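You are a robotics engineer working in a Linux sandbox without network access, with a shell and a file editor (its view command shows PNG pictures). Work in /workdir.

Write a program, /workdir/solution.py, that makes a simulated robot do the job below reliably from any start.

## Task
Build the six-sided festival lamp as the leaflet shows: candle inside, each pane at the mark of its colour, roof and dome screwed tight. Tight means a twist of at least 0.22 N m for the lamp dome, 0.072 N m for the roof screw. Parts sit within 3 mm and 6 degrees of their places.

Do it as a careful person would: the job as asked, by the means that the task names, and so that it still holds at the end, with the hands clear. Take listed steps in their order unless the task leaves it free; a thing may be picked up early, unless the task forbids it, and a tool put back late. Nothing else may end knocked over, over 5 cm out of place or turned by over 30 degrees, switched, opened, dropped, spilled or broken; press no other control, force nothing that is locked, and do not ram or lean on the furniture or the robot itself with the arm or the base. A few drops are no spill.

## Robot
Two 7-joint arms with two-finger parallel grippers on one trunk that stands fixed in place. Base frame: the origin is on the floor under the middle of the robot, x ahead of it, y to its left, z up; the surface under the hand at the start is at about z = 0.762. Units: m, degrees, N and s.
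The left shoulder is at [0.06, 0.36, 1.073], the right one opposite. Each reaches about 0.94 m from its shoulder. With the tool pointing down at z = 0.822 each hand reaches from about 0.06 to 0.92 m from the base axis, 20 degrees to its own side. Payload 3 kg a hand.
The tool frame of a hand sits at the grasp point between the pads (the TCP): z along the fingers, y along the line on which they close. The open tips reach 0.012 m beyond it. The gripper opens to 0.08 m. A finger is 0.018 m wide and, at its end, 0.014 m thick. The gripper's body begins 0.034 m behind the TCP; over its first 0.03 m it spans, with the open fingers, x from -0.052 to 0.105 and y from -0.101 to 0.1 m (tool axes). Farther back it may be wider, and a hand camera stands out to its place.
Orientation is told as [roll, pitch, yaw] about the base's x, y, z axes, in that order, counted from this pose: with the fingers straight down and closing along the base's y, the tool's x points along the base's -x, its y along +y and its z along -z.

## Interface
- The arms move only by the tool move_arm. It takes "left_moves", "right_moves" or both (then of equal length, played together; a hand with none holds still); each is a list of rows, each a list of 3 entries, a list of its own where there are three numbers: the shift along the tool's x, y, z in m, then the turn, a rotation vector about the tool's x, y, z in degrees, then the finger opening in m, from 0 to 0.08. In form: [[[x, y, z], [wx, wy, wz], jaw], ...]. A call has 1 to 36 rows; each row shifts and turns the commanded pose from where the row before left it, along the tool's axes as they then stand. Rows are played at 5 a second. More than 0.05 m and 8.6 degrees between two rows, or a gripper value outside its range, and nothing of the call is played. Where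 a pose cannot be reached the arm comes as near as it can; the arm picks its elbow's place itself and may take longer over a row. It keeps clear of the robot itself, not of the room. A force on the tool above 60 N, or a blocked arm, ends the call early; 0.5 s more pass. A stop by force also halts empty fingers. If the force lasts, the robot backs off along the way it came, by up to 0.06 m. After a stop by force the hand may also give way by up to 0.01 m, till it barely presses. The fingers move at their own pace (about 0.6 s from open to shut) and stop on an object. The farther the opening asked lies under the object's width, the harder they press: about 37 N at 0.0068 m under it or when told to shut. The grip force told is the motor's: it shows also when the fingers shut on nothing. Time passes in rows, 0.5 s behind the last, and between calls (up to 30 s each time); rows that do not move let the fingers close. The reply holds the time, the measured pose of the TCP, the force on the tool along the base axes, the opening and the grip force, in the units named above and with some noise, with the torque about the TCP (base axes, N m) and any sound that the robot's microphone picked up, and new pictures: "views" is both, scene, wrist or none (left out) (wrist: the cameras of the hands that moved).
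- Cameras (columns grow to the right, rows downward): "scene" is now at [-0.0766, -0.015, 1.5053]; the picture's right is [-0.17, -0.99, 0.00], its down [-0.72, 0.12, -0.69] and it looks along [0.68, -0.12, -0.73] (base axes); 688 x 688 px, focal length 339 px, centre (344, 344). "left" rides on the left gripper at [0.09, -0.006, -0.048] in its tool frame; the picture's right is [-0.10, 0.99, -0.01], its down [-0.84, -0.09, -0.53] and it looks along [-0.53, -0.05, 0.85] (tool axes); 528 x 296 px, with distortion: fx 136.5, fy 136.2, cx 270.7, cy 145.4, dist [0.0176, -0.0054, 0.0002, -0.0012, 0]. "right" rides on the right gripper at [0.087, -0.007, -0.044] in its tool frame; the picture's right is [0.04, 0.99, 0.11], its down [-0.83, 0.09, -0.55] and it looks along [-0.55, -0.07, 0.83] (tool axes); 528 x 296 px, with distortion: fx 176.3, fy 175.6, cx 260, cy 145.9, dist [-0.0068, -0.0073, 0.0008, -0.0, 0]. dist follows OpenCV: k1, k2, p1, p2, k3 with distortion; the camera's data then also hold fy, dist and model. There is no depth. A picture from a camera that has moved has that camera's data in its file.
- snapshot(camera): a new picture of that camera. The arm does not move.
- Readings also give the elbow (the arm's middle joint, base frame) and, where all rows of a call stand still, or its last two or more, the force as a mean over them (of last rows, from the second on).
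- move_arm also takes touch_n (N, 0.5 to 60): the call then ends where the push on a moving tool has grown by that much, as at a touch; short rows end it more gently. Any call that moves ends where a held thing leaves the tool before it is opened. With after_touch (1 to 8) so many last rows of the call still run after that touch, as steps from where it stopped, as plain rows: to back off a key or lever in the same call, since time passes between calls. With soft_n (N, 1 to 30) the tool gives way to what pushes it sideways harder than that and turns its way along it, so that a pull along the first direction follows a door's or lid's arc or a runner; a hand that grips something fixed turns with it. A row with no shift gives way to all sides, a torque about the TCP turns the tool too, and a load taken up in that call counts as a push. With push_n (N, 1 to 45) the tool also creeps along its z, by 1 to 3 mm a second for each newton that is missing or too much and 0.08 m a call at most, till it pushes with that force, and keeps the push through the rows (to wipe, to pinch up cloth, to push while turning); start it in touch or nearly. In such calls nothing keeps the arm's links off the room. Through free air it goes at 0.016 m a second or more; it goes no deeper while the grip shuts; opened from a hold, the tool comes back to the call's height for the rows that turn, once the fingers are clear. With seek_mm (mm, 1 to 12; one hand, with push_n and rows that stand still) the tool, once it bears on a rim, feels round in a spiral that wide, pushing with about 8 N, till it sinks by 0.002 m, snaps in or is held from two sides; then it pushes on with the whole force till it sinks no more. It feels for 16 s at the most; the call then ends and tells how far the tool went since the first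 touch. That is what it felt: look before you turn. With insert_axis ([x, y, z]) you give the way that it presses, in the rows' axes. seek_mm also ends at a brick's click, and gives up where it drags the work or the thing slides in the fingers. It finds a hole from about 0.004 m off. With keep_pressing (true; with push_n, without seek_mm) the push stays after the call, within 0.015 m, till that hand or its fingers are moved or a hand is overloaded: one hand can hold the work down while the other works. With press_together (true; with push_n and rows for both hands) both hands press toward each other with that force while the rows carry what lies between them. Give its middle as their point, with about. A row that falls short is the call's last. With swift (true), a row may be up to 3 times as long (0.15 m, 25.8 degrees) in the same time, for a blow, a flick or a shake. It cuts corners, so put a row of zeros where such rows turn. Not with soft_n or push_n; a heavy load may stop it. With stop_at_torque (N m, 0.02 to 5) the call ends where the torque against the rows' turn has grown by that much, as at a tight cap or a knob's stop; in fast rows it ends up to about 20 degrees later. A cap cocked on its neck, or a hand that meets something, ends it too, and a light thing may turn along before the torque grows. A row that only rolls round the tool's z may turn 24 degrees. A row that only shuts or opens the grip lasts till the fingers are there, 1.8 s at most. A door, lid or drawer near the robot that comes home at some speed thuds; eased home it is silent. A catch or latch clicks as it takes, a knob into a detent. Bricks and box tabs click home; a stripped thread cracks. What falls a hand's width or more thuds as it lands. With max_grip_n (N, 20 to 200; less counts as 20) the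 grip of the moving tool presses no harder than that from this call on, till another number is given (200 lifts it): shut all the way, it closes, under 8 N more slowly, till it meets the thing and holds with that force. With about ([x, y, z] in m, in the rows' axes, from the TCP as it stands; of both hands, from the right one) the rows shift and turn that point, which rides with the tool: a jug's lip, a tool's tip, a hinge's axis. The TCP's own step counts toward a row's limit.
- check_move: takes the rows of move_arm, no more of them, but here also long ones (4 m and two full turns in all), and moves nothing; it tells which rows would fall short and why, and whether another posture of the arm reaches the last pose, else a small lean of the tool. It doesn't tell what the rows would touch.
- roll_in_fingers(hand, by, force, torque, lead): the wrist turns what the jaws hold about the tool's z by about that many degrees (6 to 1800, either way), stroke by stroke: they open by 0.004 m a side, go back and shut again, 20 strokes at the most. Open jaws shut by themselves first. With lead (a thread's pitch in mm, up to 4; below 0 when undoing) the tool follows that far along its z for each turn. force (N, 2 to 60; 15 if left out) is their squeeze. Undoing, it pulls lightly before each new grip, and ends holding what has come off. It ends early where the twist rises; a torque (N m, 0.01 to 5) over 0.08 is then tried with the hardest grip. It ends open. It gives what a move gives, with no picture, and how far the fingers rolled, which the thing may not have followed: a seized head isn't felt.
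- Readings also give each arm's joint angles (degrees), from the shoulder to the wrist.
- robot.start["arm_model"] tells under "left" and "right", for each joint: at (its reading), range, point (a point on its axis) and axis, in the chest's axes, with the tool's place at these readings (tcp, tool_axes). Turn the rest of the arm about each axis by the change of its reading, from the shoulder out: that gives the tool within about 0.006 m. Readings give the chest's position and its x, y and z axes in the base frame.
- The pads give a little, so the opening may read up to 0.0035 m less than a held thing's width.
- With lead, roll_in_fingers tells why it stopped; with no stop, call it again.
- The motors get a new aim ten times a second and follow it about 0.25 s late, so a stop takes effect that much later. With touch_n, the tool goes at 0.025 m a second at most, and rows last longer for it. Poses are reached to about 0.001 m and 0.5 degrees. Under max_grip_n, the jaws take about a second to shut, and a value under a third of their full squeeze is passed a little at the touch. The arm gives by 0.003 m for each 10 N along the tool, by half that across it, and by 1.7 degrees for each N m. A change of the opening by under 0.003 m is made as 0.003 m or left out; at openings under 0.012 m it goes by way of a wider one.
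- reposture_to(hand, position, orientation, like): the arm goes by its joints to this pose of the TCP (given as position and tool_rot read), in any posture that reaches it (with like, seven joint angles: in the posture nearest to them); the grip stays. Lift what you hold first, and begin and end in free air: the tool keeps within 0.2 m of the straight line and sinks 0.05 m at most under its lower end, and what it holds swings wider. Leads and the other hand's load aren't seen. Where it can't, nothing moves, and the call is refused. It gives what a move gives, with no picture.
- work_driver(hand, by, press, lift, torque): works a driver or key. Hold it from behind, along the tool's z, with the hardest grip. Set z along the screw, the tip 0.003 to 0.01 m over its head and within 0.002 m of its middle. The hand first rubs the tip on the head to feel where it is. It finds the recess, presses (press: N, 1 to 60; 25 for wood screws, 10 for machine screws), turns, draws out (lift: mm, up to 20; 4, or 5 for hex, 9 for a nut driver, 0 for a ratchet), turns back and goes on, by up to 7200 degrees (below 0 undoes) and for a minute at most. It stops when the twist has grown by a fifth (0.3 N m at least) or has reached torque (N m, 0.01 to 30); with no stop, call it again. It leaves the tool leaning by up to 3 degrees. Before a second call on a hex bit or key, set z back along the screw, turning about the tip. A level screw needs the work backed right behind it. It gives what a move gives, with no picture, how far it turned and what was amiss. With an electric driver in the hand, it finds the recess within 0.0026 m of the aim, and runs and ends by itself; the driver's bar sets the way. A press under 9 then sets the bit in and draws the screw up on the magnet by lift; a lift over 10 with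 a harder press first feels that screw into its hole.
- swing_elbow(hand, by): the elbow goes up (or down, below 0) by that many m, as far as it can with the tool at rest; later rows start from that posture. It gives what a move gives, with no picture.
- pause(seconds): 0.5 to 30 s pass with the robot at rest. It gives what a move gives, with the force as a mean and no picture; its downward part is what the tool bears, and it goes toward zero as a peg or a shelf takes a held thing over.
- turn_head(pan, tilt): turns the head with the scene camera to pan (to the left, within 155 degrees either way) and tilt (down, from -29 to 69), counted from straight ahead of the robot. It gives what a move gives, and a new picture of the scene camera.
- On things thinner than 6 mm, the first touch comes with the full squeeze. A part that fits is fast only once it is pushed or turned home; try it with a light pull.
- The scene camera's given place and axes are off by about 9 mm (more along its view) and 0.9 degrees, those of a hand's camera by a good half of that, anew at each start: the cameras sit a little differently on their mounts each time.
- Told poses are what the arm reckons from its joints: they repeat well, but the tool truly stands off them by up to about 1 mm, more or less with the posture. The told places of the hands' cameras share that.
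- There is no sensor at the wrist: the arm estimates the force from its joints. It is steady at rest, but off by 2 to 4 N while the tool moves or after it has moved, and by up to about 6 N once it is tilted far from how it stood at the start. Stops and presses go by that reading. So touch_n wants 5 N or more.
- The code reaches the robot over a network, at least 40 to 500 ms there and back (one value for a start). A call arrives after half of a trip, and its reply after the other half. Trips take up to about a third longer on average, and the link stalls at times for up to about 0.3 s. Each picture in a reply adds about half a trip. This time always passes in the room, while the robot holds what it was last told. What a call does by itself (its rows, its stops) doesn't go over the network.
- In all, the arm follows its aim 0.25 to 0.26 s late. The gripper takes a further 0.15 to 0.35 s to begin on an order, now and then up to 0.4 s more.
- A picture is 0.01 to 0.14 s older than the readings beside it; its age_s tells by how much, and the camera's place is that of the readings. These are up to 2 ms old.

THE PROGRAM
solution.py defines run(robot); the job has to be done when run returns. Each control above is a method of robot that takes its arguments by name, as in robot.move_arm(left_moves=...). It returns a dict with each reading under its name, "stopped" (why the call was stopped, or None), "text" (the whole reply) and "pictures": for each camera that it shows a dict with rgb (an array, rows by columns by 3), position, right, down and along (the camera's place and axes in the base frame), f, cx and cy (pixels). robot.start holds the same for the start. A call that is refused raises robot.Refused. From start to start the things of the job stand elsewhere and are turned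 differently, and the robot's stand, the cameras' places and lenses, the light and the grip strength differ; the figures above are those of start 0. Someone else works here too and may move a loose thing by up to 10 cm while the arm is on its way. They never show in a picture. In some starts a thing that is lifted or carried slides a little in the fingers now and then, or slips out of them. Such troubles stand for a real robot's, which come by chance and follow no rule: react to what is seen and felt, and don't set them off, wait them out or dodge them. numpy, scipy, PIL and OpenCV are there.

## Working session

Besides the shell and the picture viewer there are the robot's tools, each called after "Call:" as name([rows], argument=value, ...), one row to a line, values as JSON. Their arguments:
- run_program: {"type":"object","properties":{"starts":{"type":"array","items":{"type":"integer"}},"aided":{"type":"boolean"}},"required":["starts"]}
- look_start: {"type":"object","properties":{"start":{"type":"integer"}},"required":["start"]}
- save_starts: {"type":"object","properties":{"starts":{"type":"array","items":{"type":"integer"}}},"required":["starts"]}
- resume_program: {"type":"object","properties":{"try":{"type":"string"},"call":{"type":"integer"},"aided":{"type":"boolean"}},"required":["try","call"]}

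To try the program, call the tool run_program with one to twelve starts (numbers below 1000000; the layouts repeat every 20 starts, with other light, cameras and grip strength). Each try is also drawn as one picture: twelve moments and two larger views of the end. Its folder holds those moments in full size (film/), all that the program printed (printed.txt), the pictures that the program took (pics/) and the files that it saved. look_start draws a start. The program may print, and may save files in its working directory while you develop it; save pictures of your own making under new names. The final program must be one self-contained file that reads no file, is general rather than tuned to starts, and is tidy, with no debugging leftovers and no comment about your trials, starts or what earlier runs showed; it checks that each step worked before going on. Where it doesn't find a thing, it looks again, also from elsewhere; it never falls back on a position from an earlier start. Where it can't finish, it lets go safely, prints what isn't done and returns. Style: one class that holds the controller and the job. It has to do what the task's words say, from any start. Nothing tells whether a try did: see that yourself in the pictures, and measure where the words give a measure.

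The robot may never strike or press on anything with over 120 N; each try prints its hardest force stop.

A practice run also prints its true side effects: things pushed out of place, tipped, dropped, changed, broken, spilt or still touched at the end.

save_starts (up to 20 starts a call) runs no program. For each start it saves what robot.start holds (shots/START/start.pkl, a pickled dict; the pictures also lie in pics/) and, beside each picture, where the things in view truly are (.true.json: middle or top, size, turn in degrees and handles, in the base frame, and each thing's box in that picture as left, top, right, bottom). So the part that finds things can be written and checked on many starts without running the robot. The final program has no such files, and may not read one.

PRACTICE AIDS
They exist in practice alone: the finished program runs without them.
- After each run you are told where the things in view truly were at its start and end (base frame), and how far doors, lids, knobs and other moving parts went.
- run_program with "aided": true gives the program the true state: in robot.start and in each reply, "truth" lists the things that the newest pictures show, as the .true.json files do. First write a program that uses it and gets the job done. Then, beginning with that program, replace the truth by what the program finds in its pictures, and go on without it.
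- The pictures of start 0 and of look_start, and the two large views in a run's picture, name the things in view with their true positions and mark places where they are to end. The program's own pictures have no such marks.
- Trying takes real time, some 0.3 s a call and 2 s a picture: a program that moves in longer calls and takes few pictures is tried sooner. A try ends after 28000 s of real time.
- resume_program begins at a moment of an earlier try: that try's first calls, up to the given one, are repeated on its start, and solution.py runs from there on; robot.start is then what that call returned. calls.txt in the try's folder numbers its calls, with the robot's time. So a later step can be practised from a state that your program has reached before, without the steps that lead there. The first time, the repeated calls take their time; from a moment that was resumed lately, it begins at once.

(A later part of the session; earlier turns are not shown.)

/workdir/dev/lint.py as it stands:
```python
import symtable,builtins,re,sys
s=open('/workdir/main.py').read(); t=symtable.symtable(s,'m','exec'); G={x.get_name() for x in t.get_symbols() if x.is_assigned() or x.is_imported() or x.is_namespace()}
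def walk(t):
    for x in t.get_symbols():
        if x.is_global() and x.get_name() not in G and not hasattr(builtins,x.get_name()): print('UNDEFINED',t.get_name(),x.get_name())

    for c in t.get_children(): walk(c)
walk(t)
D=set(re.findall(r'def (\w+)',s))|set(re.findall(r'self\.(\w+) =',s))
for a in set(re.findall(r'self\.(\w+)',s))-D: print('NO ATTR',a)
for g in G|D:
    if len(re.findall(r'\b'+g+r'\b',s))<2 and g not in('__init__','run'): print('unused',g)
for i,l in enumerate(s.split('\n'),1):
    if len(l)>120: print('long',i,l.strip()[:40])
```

```bash
cd /workdir && wc -l src/*.py && cat mk.sh && cat dev/sh.sh dev/lg.sh
```

```text
  116 src/10_head.py
   90 src/20_models.py
  196 src/30_see.py
  107 src/35_find.py
  157 src/50_move.py
  176 src/60_look.py
  149 src/70_handle.py
  221 src/80_job.py
 1212 total
#!/bin/bash
# mk.sh [final] | [resume-state-file|-] [stop-after|None] [drop steps e.g. 2,3,]
cd /workdir; cat src/*.py > main.py
if [ "$1" = final ]; then cp main.py solution.py; else cat main.py dev/hook.py > solution.py
[ -n "$1" ] && [ "$1" != - ] && echo "RESUME = '$1'" >> solution.py
[ -n "$2" ] && echo "STOP_AFTER = $2" >> solution.py; [ -n "$3" ] && echo "DROPS = ($3)" >> solution.py; fi
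python dev/lint.py; python -c "import solution" && echo built
#!/bin/bash
# short log
/workdir/dev/lg.sh $1 $2 $3 ${4:-200} | grep -v "travel \[.*w[0-9.]* *$" | sed -E 's/ Mz [-0-9.]*//; s/[a-z_>]*picture (.*) F \[[^]]*\]/\1/; s/ [a-z_]*>[a-z_]*>([a-z_]*>[a-z_]*) / \1 /; s/stopped in row ([0-9]*) \([a-z ]*\):/r\1/' | awk '!/ check /|| c++<3'
#!/bin/bash
# lg.sh run from to : show the log between two call numbers
awk -v a=$2 -v b=$3 '/^[0-9]/{n=$1} n>=a&&n<=b' /workdir/runs/$1/log.txt | sed -E "s/, /,/g; s/(left|right) joints allow[^]]*\]( \| )?//; s/stops so far[^|]*(\| )?//; s/_run[a-z_]*>//g; s/>move / /; s/>rest / /" | cut -c1-${4:-210}
```

```bash
cd /workdir && cat src/10_head.py src/20_models.py src/50_move.py
```

```text
"""Builds the six-sided festival lamp. Lengths are in mm, angles in degrees, poses 4 x 4 matrices."""
from itertools import permutations, product
from operator import itemgetter
from types import SimpleNamespace

import cv2
import numpy as np
from numpy.linalg import inv, norm
from scipy.optimize import linear_sum_assignment
from scipy.spatial import ConvexHull, cKDTree
from scipy.spatial.transform import Rotation


# ---------------------------------------------------------------- geometry

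def pose(x=0.0, y=0.0, z=0.0, yaw=0.0, pitch=0.0, roll=0.0):
    result = np.eye(4)
    result[:3, :3] = Rotation.from_euler("xyz", [roll, pitch, yaw], degrees=True).as_matrix()
    result[:3, 3] = x, y, z
    return result


def turn(vector, about=(0, 0, 0)):
    """The motion that turns by a rotation vector about a point."""
    result = np.eye(4)
    result[:3, :3] = Rotation.from_rotvec(vector, degrees=True).as_matrix()
    result[:3, 3] = about - result[:3, :3] @ about
    return result


def rotvec(place):
    return Rotation.from_matrix(place[:3, :3]).as_rotvec(degrees=True)


def heading(place):
    """A pose's turn about the vertical, read from its y axis."""
    return np.degrees(np.arctan2(-place[0, 1], place[1, 1]))


def lean(place):
    """The angle between a pose's z axis and the vertical."""
    return np.degrees(np.arccos(np.clip(place[2, 2], -1, 1)))


def apart(first, second):
    """The level distance between two poses."""
    return norm((first - second)[:2, 3])


def carry(place, points):
    """Points as a pose, or each of a stack of poses, puts them."""
    points = np.asarray(points, place.dtype)
    shift = place[..., None, :3, 3] if points.ndim > 1 else place[..., :3, 3]
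    return points @ np.swapaxes(place[..., :3, :3], -1, -2) + shift


def unit(vectors):
    return vectors / (norm(vectors, axis=-1, keepdims=True) + 1e-9)


def thinned(rows, count):
    return rows[np.linspace(0, len(rows) - 1, min(count, len(rows))).astype(int)]


def spread_out(origin, xs, ys, zs=(0,), yaws=(0,), rests=(np.eye(4),)):
    """Every resting pose, at every turn and every grid point in the origin's axes."""
    turns = np.array([origin @ pose(yaw=yaw) @ rest for yaw in yaws for rest in rests], np.float32)
    shifts = np.stack(np.meshgrid(xs, ys, zs), -1).reshape(-1, 1, 3) @ origin[:3, :3].T
    poses = np.tile(turns, (len(shifts), 1, 1, 1))
    poses[..., :3, 3] += shifts
    return poses.reshape(-1, 4, 4)


def box(xs, ys, zs):
    return np.array(list(product(xs, ys, zs)), float)


def lathe(*profile, sides=32, start=0.0):
    """The corners of regular polygons about the z axis, one for each (radius, height)."""
    angles = np.radians(start + np.arange(sides) * 360 / sides)
    return np.array([(r * np.cos(a), r * np.sin(a), z) for r, z in profile for a in angles])


def patch(xs, ys, z):
    return box(xs, ys, [z])[[0, 2, 3, 1]]


def shape(solids, marks=(), plain=(), spacing=5.0, core=None):
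    """A model of convex solids and flat marks, with points along their edges. Plain solids only hide."""
    edges = []
    for corners in solids:
        hull = ConvexHull(corners)
        for face, side in product(range(len(hull.simplices)), range(3)):
            other = hull.neighbors[face, side]
            normals = hull.equations[[face, other], :3]
            if other > face and normals[0] @ normals[1] < 0.9999:
                edges.append((*corners[np.delete(hull.simplices[face], side)], *normals))
    for corners in marks:
        normal = unit(np.cross(corners[1] - corners[0], corners[2] - corners[1]))
        edges += [(a, b, normal, normal) for a, b in zip(corners, np.roll(corners, -1, 0))]
    samples = []
    for a, b, first, second in edges:
        count = max(1, int(norm(b - a) / spacing))
        samples += [(a + (b - a) * (k + 1) / (count + 1), unit(b - a), first, second) for k in range(count)]
    points, tangents, first, second = np.swapaxes(samples, 0, 1)
    bodies = [*solids, *plain]
    if core is None:
        core = thinned(solids[0] + 0.35 * (solids[0].mean(0) - solids[0]), 11)
    return SimpleNamespace(
        points=points, tangents=tangents, first=first, second=second, corners=np.vstack(bodies), core=core,
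        top=np.vstack(bodies)[:, 2].max(),
        sharp=((first * second).sum(1) < 0.8) | (first == second).all(1),
        planes=[np.unique(ConvexHull(corners).equations.round(5), axis=0) for corners in bodies],
        balls=[(corners.mean(0), norm(corners - corners.mean(0), axis=1).max()) for corners in bodies])


def toppled(model, roll, pitch=0):
    """The pose of a model that has fallen over by an angle and lies with its middle over the origin."""
    corners = carry(pose(pitch=pitch, roll=roll), model.corners)
    return pose(*-corners.mean(0)[:2], -corners[:, 2].min(), pitch=pitch, roll=roll)


# ---------------------------------------------------------------- the kit and the hand

DOWN = pose(pitch=180)
SIDE, OTHER = {"left": 1, "right": -1}, {"left": "right", "right": "left"}
# The left shoulder; the sixth joint's place beside and behind the TCP; the middle of the seventh joint's range.
SHOULDER, WRIST_ASIDE, WRIST_BEHIND, WRIST_MIDDLE = np.array([60, 360, 1073]), 88, 207, -45
LEAST_STRETCH, EASY_STRETCH, FULL_STRETCH = 190, 660, 708
PARKED_JOINTS = [-35, -10, 0, 130, 0, 60, -55]
PALM = box((-52, 105), (-101, 101), [-34])
POST_TOP, POST_CIRCLE, BASE_TOP, SLOT_RADIUS, ROOF_SEAT = 122.0, 66.0, 16.0, 57.16, 116.0
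POSTS = [pose(yaw=angle) @ pose(POST_CIRCLE) for angle in range(30, 360, 60)]
SCREW_POSTS = [pose(y=POST_CIRCLE), pose(y=-POST_CIRCLE)]
SIDES = [pose(yaw=angle) for angle in range(0, 360, 60)]
# The leaflet's order of the sides: front, back, front right, back left, front left, back right.
PANE_ORDER = (3, 0, 4, 1, 2, 5)

FRAME = shape(
    [lathe((87, 0.3), (87, 15.6), sides=6, start=30)],
    marks=[carry(side, patch((63.4, 75), (-17.1, 17.1), 16.6)) for side in SIDES] + [lathe((22.2, 22.7))]
    + [carry(post, lathe((7.1, POST_TOP), sides=16)) for post in POSTS]
    + [carry(post, lathe((2.4, POST_TOP), sides=16)) for post in SCREW_POSTS],
    plain=[carry(post, lathe((7, BASE_TOP), (7, POST_TOP), sides=12)) for post in POSTS]
    + [carry(side, box((53.5, 61), (21 * way, 33 * way), (BASE_TOP, POST_TOP))) for side in SIDES for way in (1, -1)],
    core=np.vstack([carry(post, box([0], [0], (50, 95))) for post in POSTS]))
PANE = shape([box((-25.1, 25.1), (-2, 2), (0.4, 103.9))], spacing=4, core=box((-19, 0, 19), [0], (24, 42, 70, 96)))
CANDLE = shape([lathe((18.7, 0), (19, 77.5))], plain=[lathe((3, 78), (4, 86), (1, 96), sides=8)])
ROOF = shape([lathe((79.3, 0), (79.3, 10), sides=6, start=30), lathe((8, 10), (8, 27), sides=16),
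              lathe((3.7, 27), (3.7, 37), sides=12)],
             marks=[carry(post, lathe((3, 10), sides=16)) for post in SCREW_POSTS])
DOME = shape([lathe((40.7, 0), (43.7, 8), (43.6, 16), (39.5, 24), (30.4, 32), (10, 44), sides=12),
              lathe((12.8, 49.5), (12.8, 61.4), (1, 70.6), sides=16)])
SCREW = shape([lathe((4.4, 9), (4.4, 11.7), (3.4, 13.1), sides=16), lathe((2.55, 0.9), (2.55, 9), sides=12)],
              spacing=1.5)
ROUNDING = lathe((1, -3.9), (2.8, -2.8), (3.9, -1), (3.9, 1), (2.8, 2.8), (1, 3.9), sides=12, start=15)
DRIVER = shape(
    [(box((-16.5, 16.5), (-16.5, 16.5), (116.2, 215.4))[:, None] + ROUNDING).reshape(-1, 3),
     lathe((3.3, 12), (3.3, 86), sides=12)],
    marks=[carry(pose(yaw=yaw, roll=90), patch((-12.8, 12.8), (126, 190), 21.4)) for yaw in (0, 180)]
    + [carry(pose(yaw=yaw), patch((1.3, 5.2), (-1.3, 1.3), 220.3)) for yaw in range(0, 360, 90)],
    plain=[lathe((7, 86), (13.5, 98), (13.5, 114), sides=12), box((-32, 32), (-4, 4), (98, 107))])
HOLDER = shape([box((-14, 14), (-31.2, 31.2), (0, 17.8))])
STAND = shape([box((-7.5, 7.5), (8.4 * way, 29.5 * way), (0, 14.5)) for way in (1, -1)], spacing=3,
              core=box((-3, 3), (-23, -15, 15, 23), [10]))
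BLOCK = shape([box((-35, 35), (-52.5, 52.5), (0, 70))], marks=[lathe((5.4, 70), sides=16)])
FINGER = shape([box((-9.5, 9.5), (2, 8.95), (-5.4, 8.95))], spacing=2,
               plain=[box((-11, 11), (0, 2.5), (-8, 10)), box((-9, 9), (9.1, 14), (-4, 9)),
                      np.r_[box((-9, 9), (9.1, 14), [-4]), box((-9, 9), (17, 26), (-22, -34))]])

# Bounds on hue, saturation and brightness (as a share of the picture's median).
TONES = {"red": ((-25, 0.33, 0.2), (16, 1, 9)), "yellow": ((32, 0.42, 0.3), (62, 1, 9)),
         "blue": ((195, 0.12, 0.2), (270, 1, 9)), "green": ((105, 0.33, 0.15), (160, 1, 9)),
         "brass": ((32, 0.3, 0.5), (58, 0.68, 9)), "wood": ((20, 0.15, 0.3), (44, 0.56, 9)),
         "pale": ((-60, 0, 0.5), (300, 0.33, 9)), "steel": ((-60, 0, 0), (300, 0.2, 9)),
         "russet": ((0, 0.12, 0.1), (28, 0.6, 9)), "dark": ((-60, 0, 0), (300, 1, 0.7))}
CAMERA_SLACK = (5, 5, 5, 0.5, 0.5, 0.5)
BUILT_SLACK = (0.5, 0.5, 0.3, 0.02, 0.02, 0.3)
FALLEN_SLACK = (6, 6, 4, 8, 8, 10)

# In the axes of the frame on its board: the board, the height of the small stands on it, and the leaflet's easel.
BOARD_MIDDLE, BOARD_HALF, BOARD_THICKNESS, STAND_TOP = (-20, 0), (160, 400), 10, 18
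LEAFLET = carry(pose(170, pitch=19), box([0], range(-320, 321, 20), range(0, 301, 20)))


def across(place, tilt=0):
    """The tool pose that pinches a lying part at a place on its axis, with the camera toward the place's -z."""
    return place @ pose(roll=-90) @ pose(yaw=-90) @ DOWN @ pose(pitch=tilt) @ pose(z=-8)


def thing(name, model, tone, **traits):
    """A part of the kit. Its pose is in the base frame, or in the tool's while a hand holds it."""
    usual = dict(
        pose=None, hand=None, spot=None, source=None, seat=None,
        # How it is looked for: grid step, turns and heights tried, turns that look nearly alike, slack of the fit,
        # least score, viewing distance.
        grid=5, turns=[0], levels=[0], guises=[], slack=(8, 8, 0.7, 0.03, 0.03, 8), least=0.45, distance=340,
        # How it is taken: height of the TCP on it, turns and shifts of the tool, opening, width, grip force,
        # and how far the hand draws back to see past it.
        height=0, grasps=range(0, 360, 15), shifts=[0], opening=0, width=0, force=40, bulk=0,
        # The angles by which it may have toppled, and the tool poses that take it then.
        falls=[], holds=[])
    return SimpleNamespace(name=name, shape=model, tone=tone, **{**usual, **traits})




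    # ------------------------------------------------------------ moving

    def jaw(self, hand):
        return 1000 * self.reply[hand + "_grip_width"]

    def held(self, hand):
        return [part for part in self.parts if part.hand == hand]

    def where(self, part):
        return self.tool(part.hand) @ part.pose if part.hand else part.pose

    def call(self, control, **arguments):
        """Works one of the robot's controls and makes sure that what was held still is."""
        self.note(getattr(self.robot, control)(**arguments))
        for part in self.parts:
            if part.hand and self.jaw(part.hand) < 1.5:
                part.spot, part.pose, part.hand = self.where(part), None, None
                raise RuntimeError(f"the {part.name} slipped out of the fingers")
        return self.reply["stopped"]

    def rest(self, hand, rows=1, **options):
        return self.call("move_arm", **{hand + "_moves": [[[0] * 3, [0] * 3, self.openings[hand] / 1000]] * rows},
                         **options)

    def grip(self, hand, opening, **options):
        self.openings[hand] = opening
        self.rest(hand, **options)

    def move(self, hand, *places, stride=45.0, **options):
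        """Takes the tool through poses along straight lines. Returns whether a touch ended the move."""
        rows, here = [], self.tool(hand)
        for place in places:
            shift, spin = (place - here)[:3, 3], rotvec(inv(here) @ place)
            count = int(max(norm(shift) / stride, norm(spin) / 8.4)) + 1
            rows += [[(shift @ (here @ turn(spin * k / count))[:3, :3] / count / 1000).tolist(),
                      (spin / count).tolist(), self.openings[hand] / 1000] for k in range(count)]
            here = place
        for first in range(0, len(rows), 36):
            stopped = self.call("move_arm", **{hand + "_moves": rows[first:first + 36]}, **options)
            if stopped and "touch_n" not in options:
                raise RuntimeError(f"the {hand} arm was stopped: {stopped}")
            if stopped:
                return True
        return False

    def lift(self, hand, height, **options):
        return self.move(hand, pose(z=height) @ self.tool(hand), **options)

    def settle(self, hand, place, point=(0, 0, 0)):
        """Goes to a pose, and corrects until a point that rides with the tool is where it should be."""
        self.move(hand, place, stride=15)
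        for _ in range(3):
            miss = carry(place, point) - carry(self.tool(hand), point)
            if norm(miss * (1, 1, 0.3)) < 0.5:
                return
            if norm(miss) > 8:
                raise RuntimeError(f"the {hand} hand falls short")
            self.move(hand, pose(*0.7 * miss) @ self.tool(hand))

    def room(self, hand, places, without=()):
        """For each tool pose: the free room about the hand and its load, as a multiple of what they need."""
        half = self.openings[hand] / 2
        spans = [((-10.5, -half - 15), (10.5, half + 15, 12), 4), ((-9.5, -half - 26), (9.5, half + 26, -8), 4),
                 (PALM[0, :2], PALM[-1], 12)]
        for part in self.held(hand):
            corners = carry(part.pose, part.shape.corners)
            spans.append((corners.min(0)[:2], corners.max(0), 6))
        things = [carry(part.pose, np.r_[part.shape.corners, part.shape.points]) for part in self.parts
                  if part.pose is not None and not part.hand and not any(part is other for other in without)]
        points = carry(inv(places), np.vstack([carry(self.board, LEAFLET), *things]))
        above = (carry(places, PALM)[..., 2].min(1) - self.board[2, 3] - STAND_TOP) / 12
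        return np.min([above] + [np.maximum((low - points[..., :2]).max(2), (points - high).max(2)).min(1) / need
                                 for low, high, need in spans], axis=0)

    def winding(self, hand, place):
        """How far the wrist would be turned from the middle of its range at a tool pose."""
        wrist = SIDE[hand] * (self.reply[hand + "_joint angles"][6] - WRIST_MIDDLE)
        return (wrist + heading(place) - heading(self.tool(hand)) + 180) % 360 - 180

    @staticmethod
    def stretch(hand, place):
        """How far the sixth joint is from the shoulder at a tool pose."""
        x, y, z = carry(inv(place), SHOULDER * (1, SIDE[hand], 1))
        return np.hypot(np.hypot(x, y) - WRIST_ASIDE, z + WRIST_BEHIND)

    def within_reach(self, hand, place):
        """A tool pose, shifted level toward the shoulder or away from it as far as the arm's length asks."""
        inward, stretch = unit((SHOULDER * (1, SIDE[hand], 1) - place[:3, 3])[:2]), self.stretch(hand, place)
        return pose(*1.1 * (stretch - np.clip(stretch, LEAST_STRETCH, FULL_STRETCH)) * inward) @ place

    def route(self, hand, place):
        """The way to a pose: up, across above all that stands in between, and down. A wide swing is made upright."""
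        here = self.tool(hand)
        shift, swing = (place - here)[:2, 3], self.winding(hand, place) - self.winding(hand, here)
        leans = np.array([rotvec(pose(yaw=-heading(end)) @ end @ DOWN) for end in (here, place)])
        height = max(here[2, 3], place[2, 3], self.board[2, 3] + (POST_TOP + 30) * (norm(shift) > 100))
        level = [pose(*here[:2, 3] + share * shift, height, heading(here) + share * swing)
                 @ turn(np.power((1 - share, share), 1 + (swing / 90) ** 2) @ leans) @ DOWN
                 for share in np.linspace(0, 1, 31)]
        for rise in range(0, 400, 10):
            way = np.array([self.within_reach(hand, pose(z=rise) @ step) for step in level])
            if self.room(hand, way).min() > 2:
                break
        return [*way[::5 if norm(leans) > 20 else 15], place]

    def travel(self, hand, place):
        """Goes to a pose by the route; where there is little room, it feels its way down."""
        way = self.route(hand, place)
        if self.room(hand, place[None])[0] > 1.5:
            self.move(hand, *way)
        else:
            self.move(hand, *way[:-1])
            if self.move(hand, place, stride=4, touch_n=7):
                self.move(hand, way[-2], stride=10)
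                raise RuntimeError(f"something is in the {hand} hand's way")
        if norm(carry(self.tool(hand) - place, PALM), axis=1).max() > 25:
            raise RuntimeError(f"the {hand} hand doesn't get there")

    def reachable(self, hand, place):
        way = [self.tool(hand), *self.route(hand, place)]
        rows = [[(step[:3, 3] / 1000).tolist(), rotvec(step).tolist(), self.openings[hand] / 1000]
                for step in inv(way[:-1]) @ way[1:]]
        return "fall short" not in self.robot.check_move(**{hand + "_moves": rows})["text"]

    def merits(self, hand, places, without=(), enough=1):
        """Rates tool poses by the room about them, by how easy they are on the arm, and by earlier misses."""
        strains = [(self.winding(hand, place) / 200) ** 4
                   + (max(0, self.stretch(hand, place) - EASY_STRETCH) + lean(place @ DOWN)) / 200
                   + sum(abs(carry(place - miss, PALM)).max() < 15 for miss in self.misses) / 2 for place in places]
        return np.minimum(self.room(hand, places, without), enough) - strains

    def choose(self, hand, places, without=(), bias=0.0):
        """Of tool poses that would all do, the number of the best one in reach."""
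        for best in np.argsort(-self.merits(hand, places, without) - bias)[:16]:
            if self.reachable(hand, places[best]):
                return best
        raise RuntimeError(f"the {hand} hand doesn't reach")

    def wound(self, hand):
        """How far an upper arm has turned from its easy posture."""
        return abs(self.reply[hand + "_joint angles"][2])

    def park(self, hand):
        """Takes a hand up and out to its side, and its arm to an easy posture."""
        place = pose(430, 640 * SIDE[hand], self.board[2, 3] + 330, -20 * SIDE[hand]) @ DOWN
        if norm((place - self.tool(hand))[:3, 3]) > 50:
            self.travel(hand, place)
        if self.wound(hand) > 30:
            self.call("reposture_to", hand=hand, position=(place[:3, 3] / 1000).tolist(),
                      orientation=[0, 0, -20 * SIDE[hand]], like=PARKED_JOINTS)

    def make_way(self, hand):
        """Parks the other hand, and this one too if its arm has wound itself up."""
        self.park(OTHER[hand])
        if self.wound(hand) > 85:
            self.park(hand)
```

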